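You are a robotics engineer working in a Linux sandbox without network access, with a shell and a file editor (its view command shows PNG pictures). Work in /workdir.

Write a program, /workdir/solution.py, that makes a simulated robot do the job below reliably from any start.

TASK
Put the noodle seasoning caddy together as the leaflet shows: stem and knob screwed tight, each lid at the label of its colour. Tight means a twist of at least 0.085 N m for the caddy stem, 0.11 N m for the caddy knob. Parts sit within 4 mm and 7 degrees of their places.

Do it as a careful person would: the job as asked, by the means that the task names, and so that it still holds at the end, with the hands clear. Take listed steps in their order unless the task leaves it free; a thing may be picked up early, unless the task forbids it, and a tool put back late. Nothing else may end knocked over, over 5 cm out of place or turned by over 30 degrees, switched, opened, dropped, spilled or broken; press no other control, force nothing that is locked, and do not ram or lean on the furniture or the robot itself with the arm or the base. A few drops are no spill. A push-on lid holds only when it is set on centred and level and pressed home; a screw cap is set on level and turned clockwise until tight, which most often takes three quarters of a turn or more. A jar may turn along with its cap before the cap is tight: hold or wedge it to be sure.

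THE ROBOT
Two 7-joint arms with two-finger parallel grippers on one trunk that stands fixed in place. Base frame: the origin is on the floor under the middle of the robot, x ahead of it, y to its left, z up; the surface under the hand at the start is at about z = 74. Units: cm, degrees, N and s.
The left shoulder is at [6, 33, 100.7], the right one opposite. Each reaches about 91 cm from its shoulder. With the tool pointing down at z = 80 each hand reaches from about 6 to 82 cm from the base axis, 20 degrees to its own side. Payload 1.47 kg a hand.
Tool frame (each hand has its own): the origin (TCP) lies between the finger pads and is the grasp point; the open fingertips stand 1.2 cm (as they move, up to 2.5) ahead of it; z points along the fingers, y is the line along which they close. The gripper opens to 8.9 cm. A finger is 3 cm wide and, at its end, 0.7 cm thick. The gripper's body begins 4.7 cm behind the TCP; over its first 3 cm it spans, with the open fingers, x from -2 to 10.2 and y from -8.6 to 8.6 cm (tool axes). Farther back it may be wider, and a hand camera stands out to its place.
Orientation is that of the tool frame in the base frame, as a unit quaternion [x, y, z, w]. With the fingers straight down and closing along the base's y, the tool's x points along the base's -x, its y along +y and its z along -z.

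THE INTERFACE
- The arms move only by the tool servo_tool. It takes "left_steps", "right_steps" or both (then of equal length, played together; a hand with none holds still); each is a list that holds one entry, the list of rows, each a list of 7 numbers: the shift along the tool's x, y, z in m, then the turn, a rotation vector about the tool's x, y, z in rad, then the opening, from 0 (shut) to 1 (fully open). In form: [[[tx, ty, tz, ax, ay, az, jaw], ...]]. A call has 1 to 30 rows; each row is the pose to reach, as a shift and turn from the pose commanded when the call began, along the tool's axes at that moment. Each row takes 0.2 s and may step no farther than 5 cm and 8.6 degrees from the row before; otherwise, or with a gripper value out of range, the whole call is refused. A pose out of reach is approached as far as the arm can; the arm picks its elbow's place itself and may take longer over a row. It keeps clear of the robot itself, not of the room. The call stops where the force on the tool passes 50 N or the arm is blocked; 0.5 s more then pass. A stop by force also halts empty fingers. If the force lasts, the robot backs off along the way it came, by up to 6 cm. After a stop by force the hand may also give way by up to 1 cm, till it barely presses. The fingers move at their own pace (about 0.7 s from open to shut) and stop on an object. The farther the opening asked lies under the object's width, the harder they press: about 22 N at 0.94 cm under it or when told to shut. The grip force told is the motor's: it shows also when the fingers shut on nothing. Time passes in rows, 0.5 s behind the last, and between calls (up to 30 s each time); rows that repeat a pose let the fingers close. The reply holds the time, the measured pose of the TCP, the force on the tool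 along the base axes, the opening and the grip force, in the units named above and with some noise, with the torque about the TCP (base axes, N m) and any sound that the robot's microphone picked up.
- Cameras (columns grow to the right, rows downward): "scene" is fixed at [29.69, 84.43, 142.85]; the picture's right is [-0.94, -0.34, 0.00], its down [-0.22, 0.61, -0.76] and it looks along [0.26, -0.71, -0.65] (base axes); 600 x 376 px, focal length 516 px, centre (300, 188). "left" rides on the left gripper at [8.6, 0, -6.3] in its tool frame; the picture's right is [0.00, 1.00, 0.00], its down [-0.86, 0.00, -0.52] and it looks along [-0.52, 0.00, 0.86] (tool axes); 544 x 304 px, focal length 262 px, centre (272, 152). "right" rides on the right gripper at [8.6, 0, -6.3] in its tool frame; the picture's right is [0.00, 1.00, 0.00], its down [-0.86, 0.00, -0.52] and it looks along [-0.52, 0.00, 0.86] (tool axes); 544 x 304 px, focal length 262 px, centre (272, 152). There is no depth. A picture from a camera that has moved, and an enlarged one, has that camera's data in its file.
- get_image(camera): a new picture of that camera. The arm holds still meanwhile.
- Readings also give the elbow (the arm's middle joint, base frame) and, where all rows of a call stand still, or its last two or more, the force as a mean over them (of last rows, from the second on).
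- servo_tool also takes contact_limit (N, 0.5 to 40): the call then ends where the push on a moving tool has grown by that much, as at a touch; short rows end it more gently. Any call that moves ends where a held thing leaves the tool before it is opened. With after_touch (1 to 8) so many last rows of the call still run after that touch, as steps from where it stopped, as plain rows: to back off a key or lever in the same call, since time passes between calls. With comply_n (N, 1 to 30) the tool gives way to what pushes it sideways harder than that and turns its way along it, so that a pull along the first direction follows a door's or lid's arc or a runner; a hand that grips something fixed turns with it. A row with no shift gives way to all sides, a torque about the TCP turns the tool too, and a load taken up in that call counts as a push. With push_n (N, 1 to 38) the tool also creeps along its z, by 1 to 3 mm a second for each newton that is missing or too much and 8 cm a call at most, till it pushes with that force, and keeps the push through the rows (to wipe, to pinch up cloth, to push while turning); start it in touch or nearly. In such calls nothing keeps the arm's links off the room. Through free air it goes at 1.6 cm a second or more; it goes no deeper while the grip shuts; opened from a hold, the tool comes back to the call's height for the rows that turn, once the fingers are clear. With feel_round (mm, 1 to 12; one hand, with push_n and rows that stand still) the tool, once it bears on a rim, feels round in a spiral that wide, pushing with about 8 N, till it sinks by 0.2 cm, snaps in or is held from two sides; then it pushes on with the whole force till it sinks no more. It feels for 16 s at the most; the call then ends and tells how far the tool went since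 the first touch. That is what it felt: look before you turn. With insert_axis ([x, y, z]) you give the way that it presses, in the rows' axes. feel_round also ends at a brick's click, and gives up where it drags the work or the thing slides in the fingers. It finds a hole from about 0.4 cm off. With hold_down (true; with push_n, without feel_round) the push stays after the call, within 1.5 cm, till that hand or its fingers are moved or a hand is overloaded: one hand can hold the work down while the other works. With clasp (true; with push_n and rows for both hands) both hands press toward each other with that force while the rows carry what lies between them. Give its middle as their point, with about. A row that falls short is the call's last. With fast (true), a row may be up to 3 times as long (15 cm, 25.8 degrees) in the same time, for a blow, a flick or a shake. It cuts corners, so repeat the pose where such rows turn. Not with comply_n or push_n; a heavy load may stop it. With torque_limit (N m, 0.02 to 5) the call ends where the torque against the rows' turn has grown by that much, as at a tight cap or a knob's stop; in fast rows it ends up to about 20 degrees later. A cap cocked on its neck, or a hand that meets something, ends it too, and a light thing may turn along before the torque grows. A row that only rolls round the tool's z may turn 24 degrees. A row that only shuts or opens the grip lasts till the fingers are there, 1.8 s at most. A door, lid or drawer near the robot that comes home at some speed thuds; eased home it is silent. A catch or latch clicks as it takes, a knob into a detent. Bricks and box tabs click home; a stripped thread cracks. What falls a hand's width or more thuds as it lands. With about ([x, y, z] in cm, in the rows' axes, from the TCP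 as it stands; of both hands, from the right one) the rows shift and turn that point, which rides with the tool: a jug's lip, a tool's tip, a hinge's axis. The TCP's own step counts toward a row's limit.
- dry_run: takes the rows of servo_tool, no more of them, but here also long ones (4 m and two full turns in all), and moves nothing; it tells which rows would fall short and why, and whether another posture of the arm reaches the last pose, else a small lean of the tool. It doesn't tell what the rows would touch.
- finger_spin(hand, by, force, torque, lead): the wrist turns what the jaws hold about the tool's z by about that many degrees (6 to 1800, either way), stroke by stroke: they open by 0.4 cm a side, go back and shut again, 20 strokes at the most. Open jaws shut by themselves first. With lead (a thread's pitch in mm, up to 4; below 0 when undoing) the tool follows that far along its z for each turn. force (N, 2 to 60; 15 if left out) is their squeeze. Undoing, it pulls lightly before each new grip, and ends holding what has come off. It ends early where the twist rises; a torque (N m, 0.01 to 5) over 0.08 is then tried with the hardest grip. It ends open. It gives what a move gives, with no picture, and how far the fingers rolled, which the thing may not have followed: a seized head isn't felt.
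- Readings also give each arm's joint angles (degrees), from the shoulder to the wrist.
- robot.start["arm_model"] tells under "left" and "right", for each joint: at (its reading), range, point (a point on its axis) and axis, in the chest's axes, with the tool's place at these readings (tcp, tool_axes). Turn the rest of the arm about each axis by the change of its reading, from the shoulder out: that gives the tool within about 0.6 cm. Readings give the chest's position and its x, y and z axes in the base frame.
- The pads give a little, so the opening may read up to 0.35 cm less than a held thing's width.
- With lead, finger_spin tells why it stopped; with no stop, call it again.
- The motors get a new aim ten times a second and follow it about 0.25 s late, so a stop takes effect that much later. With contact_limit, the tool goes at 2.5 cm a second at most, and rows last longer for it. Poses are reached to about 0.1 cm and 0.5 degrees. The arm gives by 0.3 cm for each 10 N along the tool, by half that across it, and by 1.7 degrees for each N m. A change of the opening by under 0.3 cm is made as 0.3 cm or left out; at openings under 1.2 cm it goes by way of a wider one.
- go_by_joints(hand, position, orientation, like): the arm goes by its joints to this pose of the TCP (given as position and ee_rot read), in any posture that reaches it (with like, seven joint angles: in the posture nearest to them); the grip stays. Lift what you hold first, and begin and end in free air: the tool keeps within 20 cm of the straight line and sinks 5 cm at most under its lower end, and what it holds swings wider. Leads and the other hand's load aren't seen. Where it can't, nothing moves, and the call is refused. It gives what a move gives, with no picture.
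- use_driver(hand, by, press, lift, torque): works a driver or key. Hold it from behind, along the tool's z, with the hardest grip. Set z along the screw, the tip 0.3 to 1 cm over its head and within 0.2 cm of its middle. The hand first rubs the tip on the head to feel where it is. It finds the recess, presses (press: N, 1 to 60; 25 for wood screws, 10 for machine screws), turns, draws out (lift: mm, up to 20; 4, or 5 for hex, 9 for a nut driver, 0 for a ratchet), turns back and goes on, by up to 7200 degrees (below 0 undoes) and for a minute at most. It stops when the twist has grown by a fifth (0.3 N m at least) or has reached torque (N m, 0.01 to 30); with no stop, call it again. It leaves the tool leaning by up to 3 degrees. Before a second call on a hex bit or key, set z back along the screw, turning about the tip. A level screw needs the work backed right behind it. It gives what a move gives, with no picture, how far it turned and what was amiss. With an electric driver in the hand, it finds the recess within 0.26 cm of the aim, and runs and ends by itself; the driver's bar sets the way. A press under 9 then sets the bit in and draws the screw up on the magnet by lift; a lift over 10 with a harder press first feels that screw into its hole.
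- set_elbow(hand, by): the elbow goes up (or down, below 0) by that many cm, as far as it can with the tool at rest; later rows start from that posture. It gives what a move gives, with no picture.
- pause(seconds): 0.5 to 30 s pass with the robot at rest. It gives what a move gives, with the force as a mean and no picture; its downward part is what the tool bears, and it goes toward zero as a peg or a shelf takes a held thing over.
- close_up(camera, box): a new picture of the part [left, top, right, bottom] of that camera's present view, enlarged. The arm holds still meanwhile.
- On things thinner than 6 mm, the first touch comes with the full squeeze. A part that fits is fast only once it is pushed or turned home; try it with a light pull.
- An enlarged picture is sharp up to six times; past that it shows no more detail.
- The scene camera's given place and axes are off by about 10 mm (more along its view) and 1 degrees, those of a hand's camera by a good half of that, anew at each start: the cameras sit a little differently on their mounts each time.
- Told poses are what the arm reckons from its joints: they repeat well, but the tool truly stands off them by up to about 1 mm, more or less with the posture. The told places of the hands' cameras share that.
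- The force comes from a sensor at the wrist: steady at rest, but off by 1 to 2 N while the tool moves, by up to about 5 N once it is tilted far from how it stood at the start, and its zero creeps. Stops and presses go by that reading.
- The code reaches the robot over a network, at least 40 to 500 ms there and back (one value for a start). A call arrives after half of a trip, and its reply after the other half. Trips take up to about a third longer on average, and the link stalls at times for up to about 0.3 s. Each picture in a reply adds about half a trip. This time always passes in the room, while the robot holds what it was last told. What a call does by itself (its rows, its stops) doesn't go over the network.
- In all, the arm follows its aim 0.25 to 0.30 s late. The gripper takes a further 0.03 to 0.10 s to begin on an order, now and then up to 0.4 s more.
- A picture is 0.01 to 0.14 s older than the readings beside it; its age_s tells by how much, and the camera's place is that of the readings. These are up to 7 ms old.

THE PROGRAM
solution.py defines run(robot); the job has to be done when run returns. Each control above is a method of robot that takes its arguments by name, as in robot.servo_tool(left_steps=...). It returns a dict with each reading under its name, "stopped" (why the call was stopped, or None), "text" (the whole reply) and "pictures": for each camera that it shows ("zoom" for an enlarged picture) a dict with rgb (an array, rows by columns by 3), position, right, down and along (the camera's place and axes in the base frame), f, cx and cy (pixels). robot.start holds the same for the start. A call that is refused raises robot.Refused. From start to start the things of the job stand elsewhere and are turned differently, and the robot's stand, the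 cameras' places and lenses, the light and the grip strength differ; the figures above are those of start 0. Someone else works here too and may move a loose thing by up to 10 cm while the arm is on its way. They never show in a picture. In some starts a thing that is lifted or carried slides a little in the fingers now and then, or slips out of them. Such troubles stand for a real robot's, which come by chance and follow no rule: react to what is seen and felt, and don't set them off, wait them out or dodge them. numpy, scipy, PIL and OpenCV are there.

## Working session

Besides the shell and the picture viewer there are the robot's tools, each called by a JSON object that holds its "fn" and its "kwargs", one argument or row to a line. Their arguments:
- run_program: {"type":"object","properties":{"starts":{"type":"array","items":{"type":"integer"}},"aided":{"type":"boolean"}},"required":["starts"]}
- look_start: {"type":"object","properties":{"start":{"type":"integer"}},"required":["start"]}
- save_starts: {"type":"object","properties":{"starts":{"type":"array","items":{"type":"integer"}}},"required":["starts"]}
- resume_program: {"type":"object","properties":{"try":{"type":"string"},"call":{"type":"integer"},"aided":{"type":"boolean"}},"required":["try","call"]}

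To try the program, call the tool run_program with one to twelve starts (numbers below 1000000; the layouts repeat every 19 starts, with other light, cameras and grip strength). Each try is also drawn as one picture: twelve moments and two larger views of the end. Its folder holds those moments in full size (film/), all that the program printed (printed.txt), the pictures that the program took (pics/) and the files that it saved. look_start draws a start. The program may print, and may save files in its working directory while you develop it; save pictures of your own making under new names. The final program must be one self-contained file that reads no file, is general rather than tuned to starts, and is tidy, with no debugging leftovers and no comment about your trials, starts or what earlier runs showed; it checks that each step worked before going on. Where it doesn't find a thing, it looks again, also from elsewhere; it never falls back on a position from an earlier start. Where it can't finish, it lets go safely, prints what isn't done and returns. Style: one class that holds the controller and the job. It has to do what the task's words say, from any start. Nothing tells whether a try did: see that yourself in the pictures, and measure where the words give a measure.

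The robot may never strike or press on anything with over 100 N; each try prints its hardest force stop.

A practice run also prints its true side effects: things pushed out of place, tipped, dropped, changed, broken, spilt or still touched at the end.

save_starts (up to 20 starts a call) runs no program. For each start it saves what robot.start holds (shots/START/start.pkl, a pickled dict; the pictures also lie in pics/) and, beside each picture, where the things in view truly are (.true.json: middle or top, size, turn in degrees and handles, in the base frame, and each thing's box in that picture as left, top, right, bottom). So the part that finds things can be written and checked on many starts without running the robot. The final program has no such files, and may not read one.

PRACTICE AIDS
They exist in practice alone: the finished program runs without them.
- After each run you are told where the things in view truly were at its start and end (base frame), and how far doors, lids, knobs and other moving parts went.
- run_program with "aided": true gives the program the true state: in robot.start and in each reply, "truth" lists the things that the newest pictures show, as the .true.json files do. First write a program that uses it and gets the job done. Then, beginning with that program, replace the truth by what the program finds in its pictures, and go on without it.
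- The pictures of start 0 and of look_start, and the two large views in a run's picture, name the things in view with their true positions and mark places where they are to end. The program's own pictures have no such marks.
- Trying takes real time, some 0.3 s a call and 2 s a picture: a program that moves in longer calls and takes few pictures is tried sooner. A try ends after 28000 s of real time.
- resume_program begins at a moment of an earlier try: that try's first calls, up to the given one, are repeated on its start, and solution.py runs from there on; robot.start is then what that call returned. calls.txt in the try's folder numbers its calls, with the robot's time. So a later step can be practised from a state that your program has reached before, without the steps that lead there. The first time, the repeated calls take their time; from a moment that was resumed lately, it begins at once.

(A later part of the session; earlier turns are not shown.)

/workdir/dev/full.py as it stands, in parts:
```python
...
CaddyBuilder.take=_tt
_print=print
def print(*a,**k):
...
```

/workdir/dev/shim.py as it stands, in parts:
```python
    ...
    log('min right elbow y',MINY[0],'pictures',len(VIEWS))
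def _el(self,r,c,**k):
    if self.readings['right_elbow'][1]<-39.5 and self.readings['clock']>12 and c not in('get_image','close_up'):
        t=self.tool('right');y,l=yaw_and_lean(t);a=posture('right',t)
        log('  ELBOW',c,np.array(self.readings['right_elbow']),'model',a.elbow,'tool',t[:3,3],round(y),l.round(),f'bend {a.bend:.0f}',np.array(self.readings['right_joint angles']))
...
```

View /workdir/v/a.png

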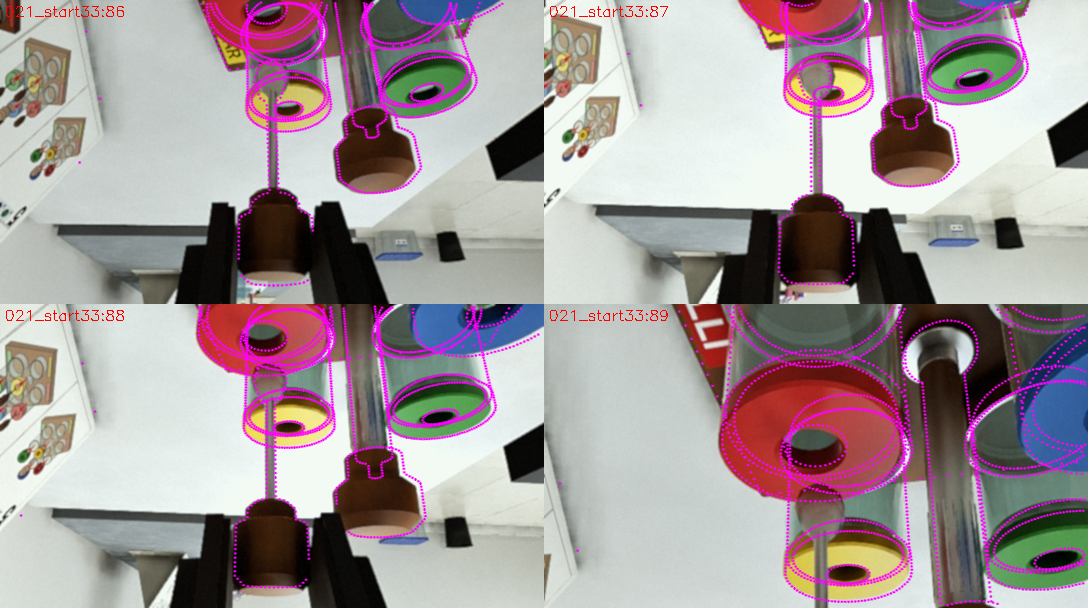

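{"fn": "run_program", "kwargs": {
  "starts": [28,33,29,25],
  "aided": true
}}

```text
start 28: the program crashed; ended at 0 s after 0 calls; force stops 0; side effects: none; picture: runs/022_start28/film.png
truly, at the start (base frame, cm): caddy tray middle [52.9, 17.1, 75.5], turned 63.0 degrees; seasoning pot middle [52.9, 42.3, 77.4], turned 59.0 degrees; red pot lid middle [50.9, -12.5, 74.8], turned -85.0 degrees; stopper spoon middle [44.6, -24.0, 74.9], turned 141.0 degrees; seasoning pot middle [38.4, 54.7, 77.4], turned -6.0 degrees; yellow pot lid middle [31.6, 1.4, 74.8], turned 48.0 degrees; stopper spoon middle [53.5, -21.7, 74.9], turned -177.0 degrees; seasoning pot middle [32.2, 19.2, 77.4], turned 115.0 degrees; blue pot lid middle [35.5, -18.9, 74.8], turned 166.0 degrees; stopper spoon middle [40.6, -7.6, 74.9], turned -49.0 degrees; seasoning pot middle [38.5, 36.6, 77.4], turned 123.0 degrees; green pot lid middle [49.6, -1.6, 74.8], turned -95.0 degrees; stopper spoon middle [66.3, -9.0, 74.9], turned -8.0 degrees; caddy stem middle [58.0, -4.4, 80.3], turned -125.0 degrees; caddy knob middle [57.9, 33.8, 75.7], turned 64.0 degrees; spoon block middle [61.9, -19.3, 77.9], turned -82.0 degrees
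truly, at the end (base frame, cm): caddy tray middle [52.9, 17.1, 75.5], turned 63.0 degrees; seasoning pot middle [52.9, 42.3, 77.4], turned 59.0 degrees; red pot lid middle [50.9, -12.5, 74.8], turned -85.0 degrees; stopper spoon middle [44.6, -24.0, 74.9], turned 141.0 degrees; seasoning pot middle [38.4, 54.7, 77.4], turned -6.0 degrees; yellow pot lid middle [31.6, 1.4, 74.8], turned 48.0 degrees; stopper spoon middle [53.5, -21.7, 74.9], turned -177.0 degrees; seasoning pot middle [32.2, 19.2, 77.4], turned 115.0 degrees; blue pot lid middle [35.5, -18.9, 74.8], turned 166.0 degrees; stopper spoon middle [40.6, -7.6, 74.9], turned -49.0 degrees; seasoning pot middle [38.5, 36.6, 77.4], turned 123.0 degrees; green pot lid middle [49.6, -1.6, 74.8], turned -95.0 degrees; stopper spoon middle [66.3, -9.0, 74.9], turned -8.0 degrees; caddy stem middle [58.0, -4.4, 80.3], turned -125.0 degrees; caddy knob middle [57.9, 33.8, 75.7], turned 64.0 degrees; spoon block middle [61.9, -19.3, 77.9], turned -82.0 degrees
Traceback (most recent call last):
  File "solution.py", line 1764, in <module>
    pre_method('carry_out',lambda self,p:LP.__setitem__(0,p))
    ^^^^^^^^^^
NameError: name 'pre_method' is not defined. Did you mean: 'wrap_method'?

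start 33: the program crashed; ended at 0 s after 0 calls; force stops 0; side effects: none; picture: runs/022_start33/film.png
truly, at the start (base frame, cm): caddy tray middle [53.6, 9.5, 75.5], turned 110.0 degrees; seasoning pot middle [33.9, 4.7, 77.4], turned -16.0 degrees; red pot lid middle [49.2, -17.8, 74.8], turned 70.0 degrees; stopper spoon middle [33.1, -24.8, 74.9], turned 143.0 degrees; seasoning pot middle [44.0, 28.8, 77.4], turned 84.0 degrees; yellow pot lid middle [31.7, -4.6, 74.8], turned 146.0 degrees; stopper spoon middle [68.0, -32.7, 74.9], turned -171.0 degrees; seasoning pot middle [66.4, 43.0, 77.4], turned -100.0 degrees; blue pot lid middle [30.9, -14.7, 74.8], turned 120.0 degrees; stopper spoon middle [69.1, -24.9, 74.9], turned 12.0 degrees; seasoning pot middle [42.4, 38.0, 77.4], turned -129.0 degrees; green pot lid middle [49.7, -7.3, 74.8], turned 76.0 degrees; stopper spoon middle [53.0, -31.5, 74.9], turned -168.0 degrees; caddy stem middle [60.1, -6.9, 80.3], turned -79.0 degrees; caddy knob middle [63.5, 32.5, 75.7], turned -8.0 degrees; spoon block middle [59.5, -20.5, 77.9], turned -90.0 degrees
truly, at the end (base frame, cm): caddy tray middle [53.6, 9.5, 75.5], turned 110.0 degrees; seasoning pot middle [33.9, 4.7, 77.4], turned -16.0 degrees; red pot lid middle [49.2, -17.8, 74.8], turned 70.0 degrees; stopper spoon middle [33.1, -24.8, 74.9], turned 143.0 degrees; seasoning pot middle [44.0, 28.8, 77.4], turned 84.0 degrees; yellow pot lid middle [31.7, -4.6, 74.8], turned 146.0 degrees; stopper spoon middle [68.0, -32.7, 74.9], turned -171.0 degrees; seasoning pot middle [66.4, 43.0, 77.4], turned -100.0 degrees; blue pot lid middle [30.9, -14.7, 74.8], turned 120.0 degrees; stopper spoon middle [69.1, -24.9, 74.9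], turned 12.0 degrees; seasoning pot middle [42.4, 38.0, 77.4], turned -129.0 degrees; green pot lid middle [49.7, -7.3, 74.8], turned 76.0 degrees; stopper spoon middle [53.0, -31.5, 74.9], turned -168.0 degrees; caddy stem middle [60.1, -6.9, 80.3], turned -79.0 degrees; caddy knob middle [63.5, 32.5, 75.7], turned -8.0 degrees; spoon block middle [59.5, -20.5, 77.9], turned -90.0 degrees
Traceback (most recent call last):
  File "solution.py", line 1764, in <module>
    pre_method('carry_out',lambda self,p:LP.__setitem__(0,p))
    ^^^^^^^^^^
NameError: name 'pre_method' is not defined. Did you mean: 'wrap_method'?

start 29: the program crashed; ended at 0 s after 0 calls; force stops 0; side effects: none; picture: runs/022_start29/film.png
truly, at the start (base frame, cm): caddy tray middle [45.1, 25.2, 75.5], turned -89.0 degrees; seasoning pot middle [31.1, 48.7, 77.4], turned -11.0 degrees; red pot lid middle [41.8, -2.8, 74.8], turned -155.0 degrees; stopper spoon middle [25.9, 11.8, 74.9], turned 166.0 degrees; seasoning pot middle [55.6, 50.3, 77.4], turned 129.0 degrees; yellow pot lid middle [32.3, -0.6, 74.8], turned -51.0 degrees; stopper spoon middle [60.1, -10.5, 74.9], turned -5.0 degrees; seasoning pot middle [40.2, 42.7, 77.4], turned 24.0 degrees; blue pot lid middle [37.5, -11.9, 74.8], turned 53.0 degrees; stopper spoon middle [46.1, -15.5, 74.9], turned 154.0 degrees; seasoning pot middle [28.1, 28.1, 77.4], turned 28.0 degrees; green pot lid middle [43.5, 7.2, 74.8], turned 59.0 degrees; stopper spoon middle [24.1, -3.7, 74.9], turned 137.0 degrees; caddy stem middle [56.7, 8.4, 80.3], turned -92.0 degrees; caddy knob middle [55.3, 42.1, 75.7], turned 158.0 degrees; spoon block middle [52.4, -12.1, 77.9], turned -99.0 degrees
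truly, at the end (base frame, cm): caddy tray middle [45.1, 25.2, 75.5], turned -89.0 degrees; seasoning pot middle [31.1, 48.7, 77.4], turned -11.0 degrees; red pot lid middle [41.8, -2.8, 74.8], turned -155.0 degrees; stopper spoon middle [25.9, 11.8, 74.9], turned 166.0 degrees; seasoning pot middle [55.6, 50.3, 77.4], turned 129.0 degrees; yellow pot lid middle [32.3, -0.6, 74.8], turned -51.0 degrees; stopper spoon middle [60.1, -10.5, 74.9], turned -5.0 degrees; seasoning pot middle [40.2, 42.7, 77.4], turned 24.0 degrees; blue pot lid middle [37.5, -11.9, 74.8], turned 53.0 degrees; stopper spoon middle [46.1, -15.5, 74.9], turned 154.0 degrees; seasoning pot middle [28.1, 28.1, 77.4], turned 28.0 degrees; green pot lid middle [43.5, 7.2, 74.8], turned 59.0 degrees; stopper spoon middle [24.1, -3.7, 74.9], turned 137.0 degrees; caddy stem middle [56.7, 8.4, 80.3], turned -92.0 degrees; caddy knob middle [55.3, 42.1, 75.7], turned 158.0 degrees; spoon block middle [52.4, -12.1, 77.9], turned -99.0 degrees
Traceback (most recent call last):
  File "solution.py", line 1764, in <module>
    pre_method('carry_out',lambda self,p:LP.__setitem__(0,p))
    ^^^^^^^^^^
NameError: name 'pre_method' is not defined. Did you mean: 'wrap_method'?

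start 25: the program crashed; ended at 0 s after 0 calls; force stops 0; side effects: none; picture: runs/022_start25/film.png
truly, at the start (base frame, cm): caddy tray middle [57.2, 8.3, 75.5], turned -89.0 degrees; seasoning pot middle [62.3, 29.4, 77.4], turned 156.0 degrees; red pot lid middle [58.9, -21.4, 74.8], turned -99.0 degrees; stopper spoon middle [73.0, 10.8, 74.9], turned -16.0 degrees; seasoning pot middle [58.5, 48.5, 77.4], turned 54.0 degrees; yellow pot lid middle [42.1, -5.4, 74.8], turned 76.0 degrees; stopper spoon middle [77.9, -24.4, 74.9], turned 131.0 degrees; seasoning pot middle [71.2, 27.0, 77.4], turned 0.0 degrees; blue pot lid middle [44.3, -17.0, 74.8], turned 44.0 degrees; stopper spoon middle [68.6, -32.9, 74.9], turned 64.0 degrees; seasoning pot middle [45.5, 24.1, 77.4], turned -22.0 degrees; green pot lid middle [60.6, -7.8, 74.8], turned -113.0 degrees; stopper spoon middle [65.3, -13.8, 74.9], turned -2.0 degrees; caddy stem middle [69.6, -4.3, 80.3], turned -93.0 degrees; caddy knob middle [71.9, 37.0, 75.7], turned -140.0 degrees; spoon block middle [69.5, -20.5, 77.9], turned -90.0 degrees
truly, at the end (base frame, cm): caddy tray middle [57.2, 8.3, 75.5], turned -89.0 degrees; seasoning pot middle [62.3, 29.4, 77.4], turned 156.0 degrees; red pot lid middle [58.9, -21.4, 74.8], turned -99.0 degrees; stopper spoon middle [73.0, 10.8, 74.9], turned -16.0 degrees; seasoning pot middle [58.5, 48.5, 77.4], turned 54.0 degrees; yellow pot lid middle [42.1, -5.4, 74.8], turned 76.0 degrees; stopper spoon middle [77.9, -24.4, 74.9], turned 131.0 degrees; seasoning pot middle [71.2, 27.0, 77.4], turned 0.0 degrees; blue pot lid middle [44.3, -17.0, 74.8], turned 44.0 degrees; stopper spoon middle [68.6, -32.9, 74.9], turned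 64.0 degrees; seasoning pot middle [45.5, 24.1, 77.4], turned -22.0 degrees; green pot lid middle [60.6, -7.8, 74.8], turned -113.0 degrees; stopper spoon middle [65.3, -13.8, 74.9], turned -2.0 degrees; caddy stem middle [69.6, -4.3, 80.3], turned -93.0 degrees; caddy knob middle [71.9, 37.0, 75.7], turned -140.0 degrees; spoon block middle [69.5, -20.5, 77.9], turned -90.0 degrees
Traceback (most recent call last):
  File "solution.py", line 1764, in <module>
    pre_method('carry_out',lambda self,p:LP.__setitem__(0,p))
    ^^^^^^^^^^
NameError: name 'pre_method' is not defined. Did you mean: 'wrap_method'?
```

```bash
cd /workdir && rm -rf runs/022_* && python - <<'E'
s=open('dev/shim.py').read();i=s.index('def _el(');extra=s[i:];open('dev/shim.py','w').write(s[:i])
f=open('dev/full.py').read();j=f.index('_print=print');open('dev/full.py','w').write(f[:j]+extra+f[j:])
E
cat > mk.sh <<'E'
#!/bin/sh
cd /workdir; cat src/[1-9]_*.py "$@" > solution.py; cd /tmp; python -c "import runpy;runpy.run_path('/workdir/solution.py')['run']"
E
./mk.sh dev/shim.py dev/full.py && echo ok; cat dev/lib.py; grep -l fit_held dev/*.py
```

```text
ok
import glob,pickle,sys,json
import numpy as np
np.set_printoptions(precision=2,suppress=True,linewidth=150)
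for f in sorted(glob.glob('/workdir/src/[1-6]_*.py')): exec(compile(open(f).read(),f,'exec'))
def grid(ims,cols,out='/workdir/v/a.png'):
    h=max(i.shape[0] for i in ims);w=max(i.shape[1] for i in ims)
    ims=[np.pad(i,((0,h-i.shape[0]),(0,w-i.shape[1]),(0,0))) for i in ims]
    while len(ims)%cols:ims.append(ims[0]*0)
    cv2.imwrite(out,np.vstack([np.hstack(ims[i:i+cols]) for i in range(0,len(ims),cols)]))
def draw(view,items,scale=1,im=None):
    if im is None: im=(np.clip(view.rgb*.75,0,1)[...,::-1]*255).astype(np.uint8).copy()
    im=cv2.resize(im,None,fx=scale,fy=scale,interpolation=cv2.INTER_CUBIC)
    for kind,pose in items:
        for p,n,c in outline(view,kind,pose,cover(view,view.blockers)):
            for u in (project(view,carry(pose,p))+.5)*scale-.5: cv2.circle(im,tuple(np.round(u*8).astype(int)),5,(255,0,255),-1,cv2.LINE_AA,3)
    return im
def load(run):
    D,T,white=pickle.load(open(glob.glob(f'/workdir/runs/*_start{run}/data.pkl')[0],'rb'))
    for d in D:
        d['view']=SimpleNamespace(rgb=(d['rgb']/white[d['hand']]).astype(np.float32),told=d['told'],pose=d['told'].copy(),f=d['f'],centre=d['centre'],size=np.array(d['rgb'].shape[1::-1]),blockers=d['blockers'],hand=d['hand'],maps={})
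    return D,T

def kindof(n):
    for k in PAINTS+('tray','stem','knob','block','leaflet','spoon','pot'):
        if k in n:return k
def load2(run):
    d=pickle.load(open(sorted(glob.glob(f'/workdir/runs/{run}/data.pkl'))[-1],'rb'))
    d['V']=[SimpleNamespace(rgb=(v['rgb']/d['white'][v['hand']]).astype(np.float32),size=np.array(v['rgb'].shape[1::-1]),maps={},raw=v['rgb'],**{k:x for k,x in v.items() if k!='rgb'}) for v in d['views']]
    return d
dev/t15.py
dev/t17.py
dev/t20.py
```

{"fn": "run_program", "kwargs": {
  "starts": [28,33,29],
  "aided": true
}}

```text
start 28: the program ran to its end; ended at 1422 s after 600 calls; force stops 0; side effects: none; picture: runs/023_start28/film.png
truly, at the start (base frame, cm): caddy tray middle [52.9, 17.1, 75.5], turned 63.0 degrees; seasoning pot middle [52.9, 42.3, 77.4], turned 59.0 degrees; red pot lid middle [50.9, -12.5, 74.8], turned -85.0 degrees; stopper spoon middle [44.6, -24.0, 74.9], turned 141.0 degrees; seasoning pot middle [38.4, 54.7, 77.4], turned -6.0 degrees; yellow pot lid middle [31.6, 1.4, 74.8], turned 48.0 degrees; stopper spoon middle [53.5, -21.7, 74.9], turned -177.0 degrees; seasoning pot middle [32.2, 19.2, 77.4], turned 115.0 degrees; blue pot lid middle [35.5, -18.9, 74.8], turned 166.0 degrees; stopper spoon middle [40.6, -7.6, 74.9], turned -49.0 degrees; seasoning pot middle [38.5, 36.6, 77.4], turned 123.0 degrees; green pot lid middle [49.6, -1.6, 74.8], turned -95.0 degrees; stopper spoon middle [66.3, -9.0, 74.9], turned -8.0 degrees; caddy stem middle [58.0, -4.4, 80.3], turned -125.0 degrees; caddy knob middle [57.9, 33.8, 75.7], turned 64.0 degrees; spoon block middle [61.9, -19.3, 77.9], turned -82.0 degrees
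truly, at the end (base frame, cm): caddy tray middle [53.1, 17.2, 75.5], turned 59.0 degrees; seasoning pot middle [59.0, 18.7, 79.0], turned 38.0 degrees; red pot lid middle [54.7, 11.3, 82.5], turned 85.0 degrees; seasoning pot middle [47.3, 15.6, 79.0], turned -158.0 degrees; yellow pot lid middle [59.0, 18.6, 82.5], turned 108.0 degrees; stopper spoon middle [51.6, 23.0, 80.8], turned -63.0 degrees; seasoning pot middle [54.7, 11.3, 79.0], turned 75.0 degrees; blue pot lid middle [47.3, 15.6, 82.5], turned -34.0 degrees; stopper spoon middle [59.0, 18.6, 80.8], turned -32.0 degrees; seasoning pot middle [51.6, 23.0, 79.0], turned -148.0 degrees; green pot lid middle [51.6, 23.0, 82.5], turned 24.0 degrees; stopper spoon middle [47.3, 15.5, 80.8], turned 170.0 degrees; caddy stem middle [53.1, 17.2, 81.9], turned -3.0 degrees; caddy knob middle [53.1, 17.2, 88.9], turned 149.0 degrees
Setback: the spoon has left the fingers
The caddy is put together.

start 33: the program ran to its end; ended at 1346 s after 566 calls; force stops 0; side effects: none; picture: runs/023_start33/film.png
truly, at the start (base frame, cm): caddy tray middle [53.6, 9.5, 75.5], turned 110.0 degrees; seasoning pot middle [33.9, 4.7, 77.4], turned -16.0 degrees; red pot lid middle [49.2, -17.8, 74.8], turned 70.0 degrees; stopper spoon middle [33.1, -24.8, 74.9], turned 143.0 degrees; seasoning pot middle [44.0, 28.8, 77.4], turned 84.0 degrees; yellow pot lid middle [31.7, -4.6, 74.8], turned 146.0 degrees; stopper spoon middle [68.0, -32.7, 74.9], turned -171.0 degrees; seasoning pot middle [66.4, 43.0, 77.4], turned -100.0 degrees; blue pot lid middle [30.9, -14.7, 74.8], turned 120.0 degrees; stopper spoon middle [69.1, -24.9, 74.9], turned 12.0 degrees; seasoning pot middle [42.4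, 38.0, 77.4], turned -129.0 degrees; green pot lid middle [49.7, -7.3, 74.8], turned 76.0 degrees; stopper spoon middle [53.0, -31.5, 74.9], turned -168.0 degrees; caddy stem middle [60.1, -6.9, 80.3], turned -79.0 degrees; caddy knob middle [63.5, 32.5, 75.7], turned -8.0 degrees; spoon block middle [59.5, -20.5, 77.9], turned -90.0 degrees
truly, at the end (base frame, cm): caddy tray middle [53.5, 9.5, 75.5], turned 104.0 degrees; seasoning pot middle [58.7, 6.5, 79.0], turned -113.0 degrees; red pot lid middle [58.8, 6.5, 82.5], turned -165.0 degrees; stopper spoon middle [58.8, 6.5, 80.8], turned -175.0 degrees; seasoning pot middle [50.4, 4.3, 79.0], turned -22.0 degrees; yellow pot lid middle [56.5, 14.7, 82.5], turned -100.0 degrees; stopper spoon middle [56.6, 14.7, 80.8], turned -67.0 degrees; seasoning pot middle [48.3, 12.7, 79.0], turned -6.0 degrees; blue pot lid middle [50.5, 4.3, 82.5], turned 53.0 degrees; stopper spoon middle [50.5, 4.4, 80.8], turned -125.0 degrees; seasoning pot middle [56.6, 14.7, 79.0], turned -81.0 degrees; green pot lid middle [48.3, 12.7, 82.5], turned 99.0 degrees; stopper spoon middle [48.3, 12.7, 80.8], turned 81.0 degrees; caddy stem middle [53.5, 9.5, 81.9], turned 35.0 degrees; caddy knob middle [53.5, 9.5, 88.9], turned 68.0 degrees
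The caddy is put together.

start 29: the program ran to its end; ended at 1535 s after 643 calls; force stops 0; side effects: none; picture: runs/023_start29/film.png
truly, at the start (base frame, cm): caddy tray middle [45.1, 25.2, 75.5], turned -89.0 degrees; seasoning pot middle [31.1, 48.7, 77.4], turned -11.0 degrees; red pot lid middle [41.8, -2.8, 74.8], turned -155.0 degrees; stopper spoon middle [25.9, 11.8, 74.9], turned 166.0 degrees; seasoning pot middle [55.6, 50.3, 77.4], turned 129.0 degrees; yellow pot lid middle [32.3, -0.6, 74.8], turned -51.0 degrees; stopper spoon middle [60.1, -10.5, 74.9], turned -5.0 degrees; seasoning pot middle [40.2, 42.7, 77.4], turned 24.0 degrees; blue pot lid middle [37.5, -11.9, 74.8], turned 53.0 degrees; stopper spoon middle [46.1, -15.5, 74.9], turned 154.0 degrees; seasoning pot middle [28.1, 28.1, 77.4], turned 28.0 degrees; green pot lid middle [43.5, 7.2, 74.8], turned 59.0 degrees; stopper spoon middle [24.1, -3.7, 74.9], turned 137.0 degrees; caddy stem middle [56.7, 8.4, 80.3], turned -92.0 degrees; caddy knob middle [55.3, 42.1, 75.7], turned 158.0 degrees; spoon block middle [52.4, -12.1, 77.9], turned -99.0 degrees
truly, at the end (base frame, cm): caddy tray middle [44.7, 25.1, 75.5], turned -91.0 degrees; seasoning pot middle [49.2, 29.3, 79.0], turned 1.0 degrees; red pot lid middle [40.6, 29.4, 82.5], turned 105.0 degrees; stopper spoon middle [49.3, 29.4, 80.8], turned -100.0 degrees; seasoning pot middle [49.0, 20.8, 79.0], turned 88.0 degrees; yellow pot lid middle [40.5, 20.8, 82.5], turned -161.0 degrees; stopper spoon middle [40.5, 20.8, 80.8], turned -145.0 degrees; seasoning pot middle [40.5, 20.8, 79.0], turned -126.0 degrees; blue pot lid middle [49.3, 29.4, 82.5], turned 142.0 degrees; stopper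 spoon middle [40.6, 29.5, 80.8], turned -10.0 degrees; seasoning pot middle [40.6, 29.5, 79.0], turned 157.0 degrees; green pot lid middle [49.0, 20.8, 82.5], turned -32.0 degrees; stopper spoon middle [49.0, 20.8, 80.8], turned -109.0 degrees; caddy stem middle [44.7, 25.1, 81.9], turned -21.0 degrees; caddy knob middle [44.7, 25.1, 88.9], turned 160.0 degrees
Setback: the stem has left the fingers
Setback: the fingers missed the spoon
Setback: the fingers missed the spoon
The caddy is put together.
```

```bash
cd /workdir && grep -h "ELBOW" runs/023*/log.txt | cut -c1-220 | head -50; grep -B4 -A2 endgrip runs/023*/log.txt | cut -d/ -f2- | cut -c1-200 | grep -v "ELBOW\|detour"; tail -5 runs/023_start28/log.txt; cat dev/t20.py; python - <<'E'
from PIL import Image
Image.open('/workdir/runs/023_start28/film.png').crop((0,600,640,1000)).save('/workdir/v/b.png')
import glob
Image.open(sorted(glob.glob('/workdir/runs/023_start28/film/*'))[-1]).save('/workdir/v/b.png')
E
```

```text
[153]   ELBOW servo_tool [ -1.9  -43.09 127.6 ] model [ -7.08 -36.8  114.97] tool [ 39.97 -23.29  93.09] 90 [15.  4.] bend 40 [ 41.6 -34.4 -25.6 155.9 -22.8  42.6 -57.1]
[154]   ELBOW set_elbow [ -2.8  -40.91 127.98] model [ -7.04 -36.78 115.02] tool [ 39.99 -23.29  93.12] 90 [15.  4.] bend 40 [ 34.2 -32.8 -18.3 156.3 -16.3  41.2 -61.8]
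[111]   ELBOW servo_tool [ -2.41 -44.01 127.1 ] model [ -6.67 -36.78 118.28] tool [ 34.49 -24.41  93.64] 0 [0. 0.] bend 61 [ 43.5 -36.6 -24.5 151.8 -16.   62.7  30.7]
[112]   ELBOW set_elbow [ -3.41 -41.19 127.69] model [ -6.56 -36.76 118.3 ] tool [ 34.55 -24.4   93.64] 0 [0. 0.] bend 61 [ 34.4 -34.4 -16.3 151.9 -10.3  61.6  25.8]
[1024]   ELBOW servo_tool [ -3.89 -41.19 127.6 ] model [ -8.15 -34.89 113.34] tool [ 39.5  -22.89  92.1 ] 90 [14. 24.] bend 40 [ 30.2 -34.5 -23.9 161.3  14.8  34.3 -92.7]
023_start29/log.txt-[1116]   home -0.15 [0.5, 0.0, 1.0]
023_start29/log.txt-[1118] PLAN spoon lyin [ 59.82 -12.93] right SHIFT [48.  3.] worth 0.53 w 2.8 open 4.6 z 77.9 yaw -6 lean [ 1. -0.] call 429
023_start29/log.txt-[1136]   refit spoon [95] True 0.81 [ 59.81 -12.86  75.24] err [-0.02  0.05 -0.  ]
023_start29/log.txt-[1145]   shut 2.85 [ 59.67 -13.39  77.96] [0.1, 0.4, 1.2]
023_start29/log.txt:[1145]   endgrip 2.85 96
023_start29/log.txt-[1154]   load 97 0.83 d [ 0.14  0.04 -0.15] tilt 1.5 w 2.85 err [-0.   -0.13  0.21]
023_start29/log.txt-[1160]   down True [48.03  3.06 75.36] [0.0, 1.0, 0.8]
--
023_start29/log.txt-[1243] PLAN spoon lyin [ 47.09 -13.33] right SHIFT [39. -6.] worth 0.19 w 2.8 open 4.6 z 76.9 yaw 162 lean [ 31. -15.] call 489
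023_start29/log.txt-[1262]   refit spoon [106] True 0.73 [ 47.03 -13.33  75.24] err [-0.23  0.04 -0.  ]
023_start29/log.txt-[1270]   shut 2.04 [ 45.29 -11.66  77.51] [0.5, 1.0, 3.0]
023_start29/log.txt:[1270]   endgrip 2.04 107
023_start29/log.txt-[1272] PRINT Setback: the fingers missed the spoon
023_start29/log.txt-[1302]   tray [108, 115] True 0.79 (array([44.77, 25.16]), np.float64(89.2), array([0.07, 0.06, 0.  ]))
--
023_start29/log.txt-[1314]   inspect spoon 117 lying [ 47.29 -13.59  75.27] axis [ 0.35  0.94 -0.01] 0.80 err [0.03 0.01 0.09]
023_start29/log.txt-[1314] PLAN spoon lyin [ 47.29 -13.59] right SHIFT [48.  3.] worth 0.16 w 2.8 open 4.6 z 77.3 yaw -15 lean [ 17. -15.] call 527
023_start29/log.txt-[1331]   refit spoon [119] True 0.83 [ 47.21 -13.62  75.27] err [-0.08 -0.01  0.09]
023_start29/log.txt-[1339]   shut 2.07 [ 45.86 -11.88  77.77] [-2.9, 1.0, 8.3]
023_start29/log.txt:[1339]   endgrip 2.07 120
023_start29/log.txt-[1341] PRINT Setback: the fingers missed the spoon
023_start29/log.txt-[1371]   tray [121, 128] True 0.78 (array([44.76, 25.16]), np.float64(89.2), array([0.06, 0.06, 0.  ]))
--
023_start29/log.txt-[1385]   inspect spoon 130 lying [ 47.3  -13.73  75.24] axis [0.21 0.97 0.14] 0.80 err [-0.01 -0.   -0.  ]
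023_start29/log.txt-[1385] PLAN spoon lyin [ 47.3  -13.73] left SHIFT [39. -6.] worth 0.27 w 2.8 open 4.6 z 77.9 yaw 171 lean [ 3. -1.] call 566
023_start29/log.txt-[1403]   refit spoon [132] True 0.81 [ 47.27 -13.77  75.24] err [-0.1  -0.03 -0.  ]
023_start29/log.txt-[1410]   shut 2.88 [ 46.15 -12.96  77.93] [-0.2, 1.0, 0.3]
023_start29/log.txt:[1410]   endgrip 2.88 133
023_start29/log.txt-[1424]   load 134 0.72 d [-0.12 -0.02 -0.02] tilt 1.5 w 2.88 err [-0.07  0.07  0.02]
023_start29/log.txt-[1430]   down True [39.01 -6.02 75.23] [0.0, 1.1, 0.4]
--
023_start33/log.txt-[1203]   home -0.13 [-0.8, 0.0, 1.0]
023_start33/log.txt-[1205] PLAN spoon lyin [ 52.46 -29.12] right SHIFT [ 45. -15.] worth 0.42 w 2.8 open 4.6 z 78.0 yaw 11 lean [-3. -1.] call 489
023_start33/log.txt-[1213]   refit spoon [99] True 0.88 [ 52.45 -29.17  75.24] err [-0.07 -0.05 -0.  ]
023_start33/log.txt-[1220]   shut 2.84 [ 51.69 -28.75  77.96] [-0.7, 0.4, 0.2]
023_start33/log.txt:[1220]   endgrip 2.84 100
023_start33/log.txt-[1224]   load 101 0.76 d [ 0.06  0.03 -0.16] tilt 1.6 w 2.84 err [ 0.01 -0.09  0.23]
023_start33/log.txt-[1229]   down True [ 45.15 -15.03  75.34] [-0.7, 0.0, 0.5]
[1417]   tray [120, 127] True 0.97 (array([52.98, 17.29]), np.float64(59.2), array([-0.12,  0.09,  0.  ]))
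[1417]   seats DDDDDDDDDDDDDD
[1417] recognise [120, 127] missing [] tray(53,17) leaflet(72,17) block(62,-19)
[1422] PRINT The caddy is put together.
[1422] min right elbow y -43.09 pictures 128
import sys;sys.path.insert(0,'dev')
from t17 import *
ims=[]
for run,i,v in [x for x in loads() if x[2].load[0]=='spoon' and x[0]!='start3'][:16]:
    v.rgb=v.rgb.astype(np.float32);kind,lp=v.load;pose=v.tool@lp
    r=fit_held([v],kind,pose,v.tool);im=draw(v,[(kind,r.pose)],1.5)[:,330:490];cv2.putText(im,f'{run[5:]}:{i} {r.support:.2f}',(2,450),0,.5,(0,255,255),1);ims.append(im)
grid(ims,8)
```

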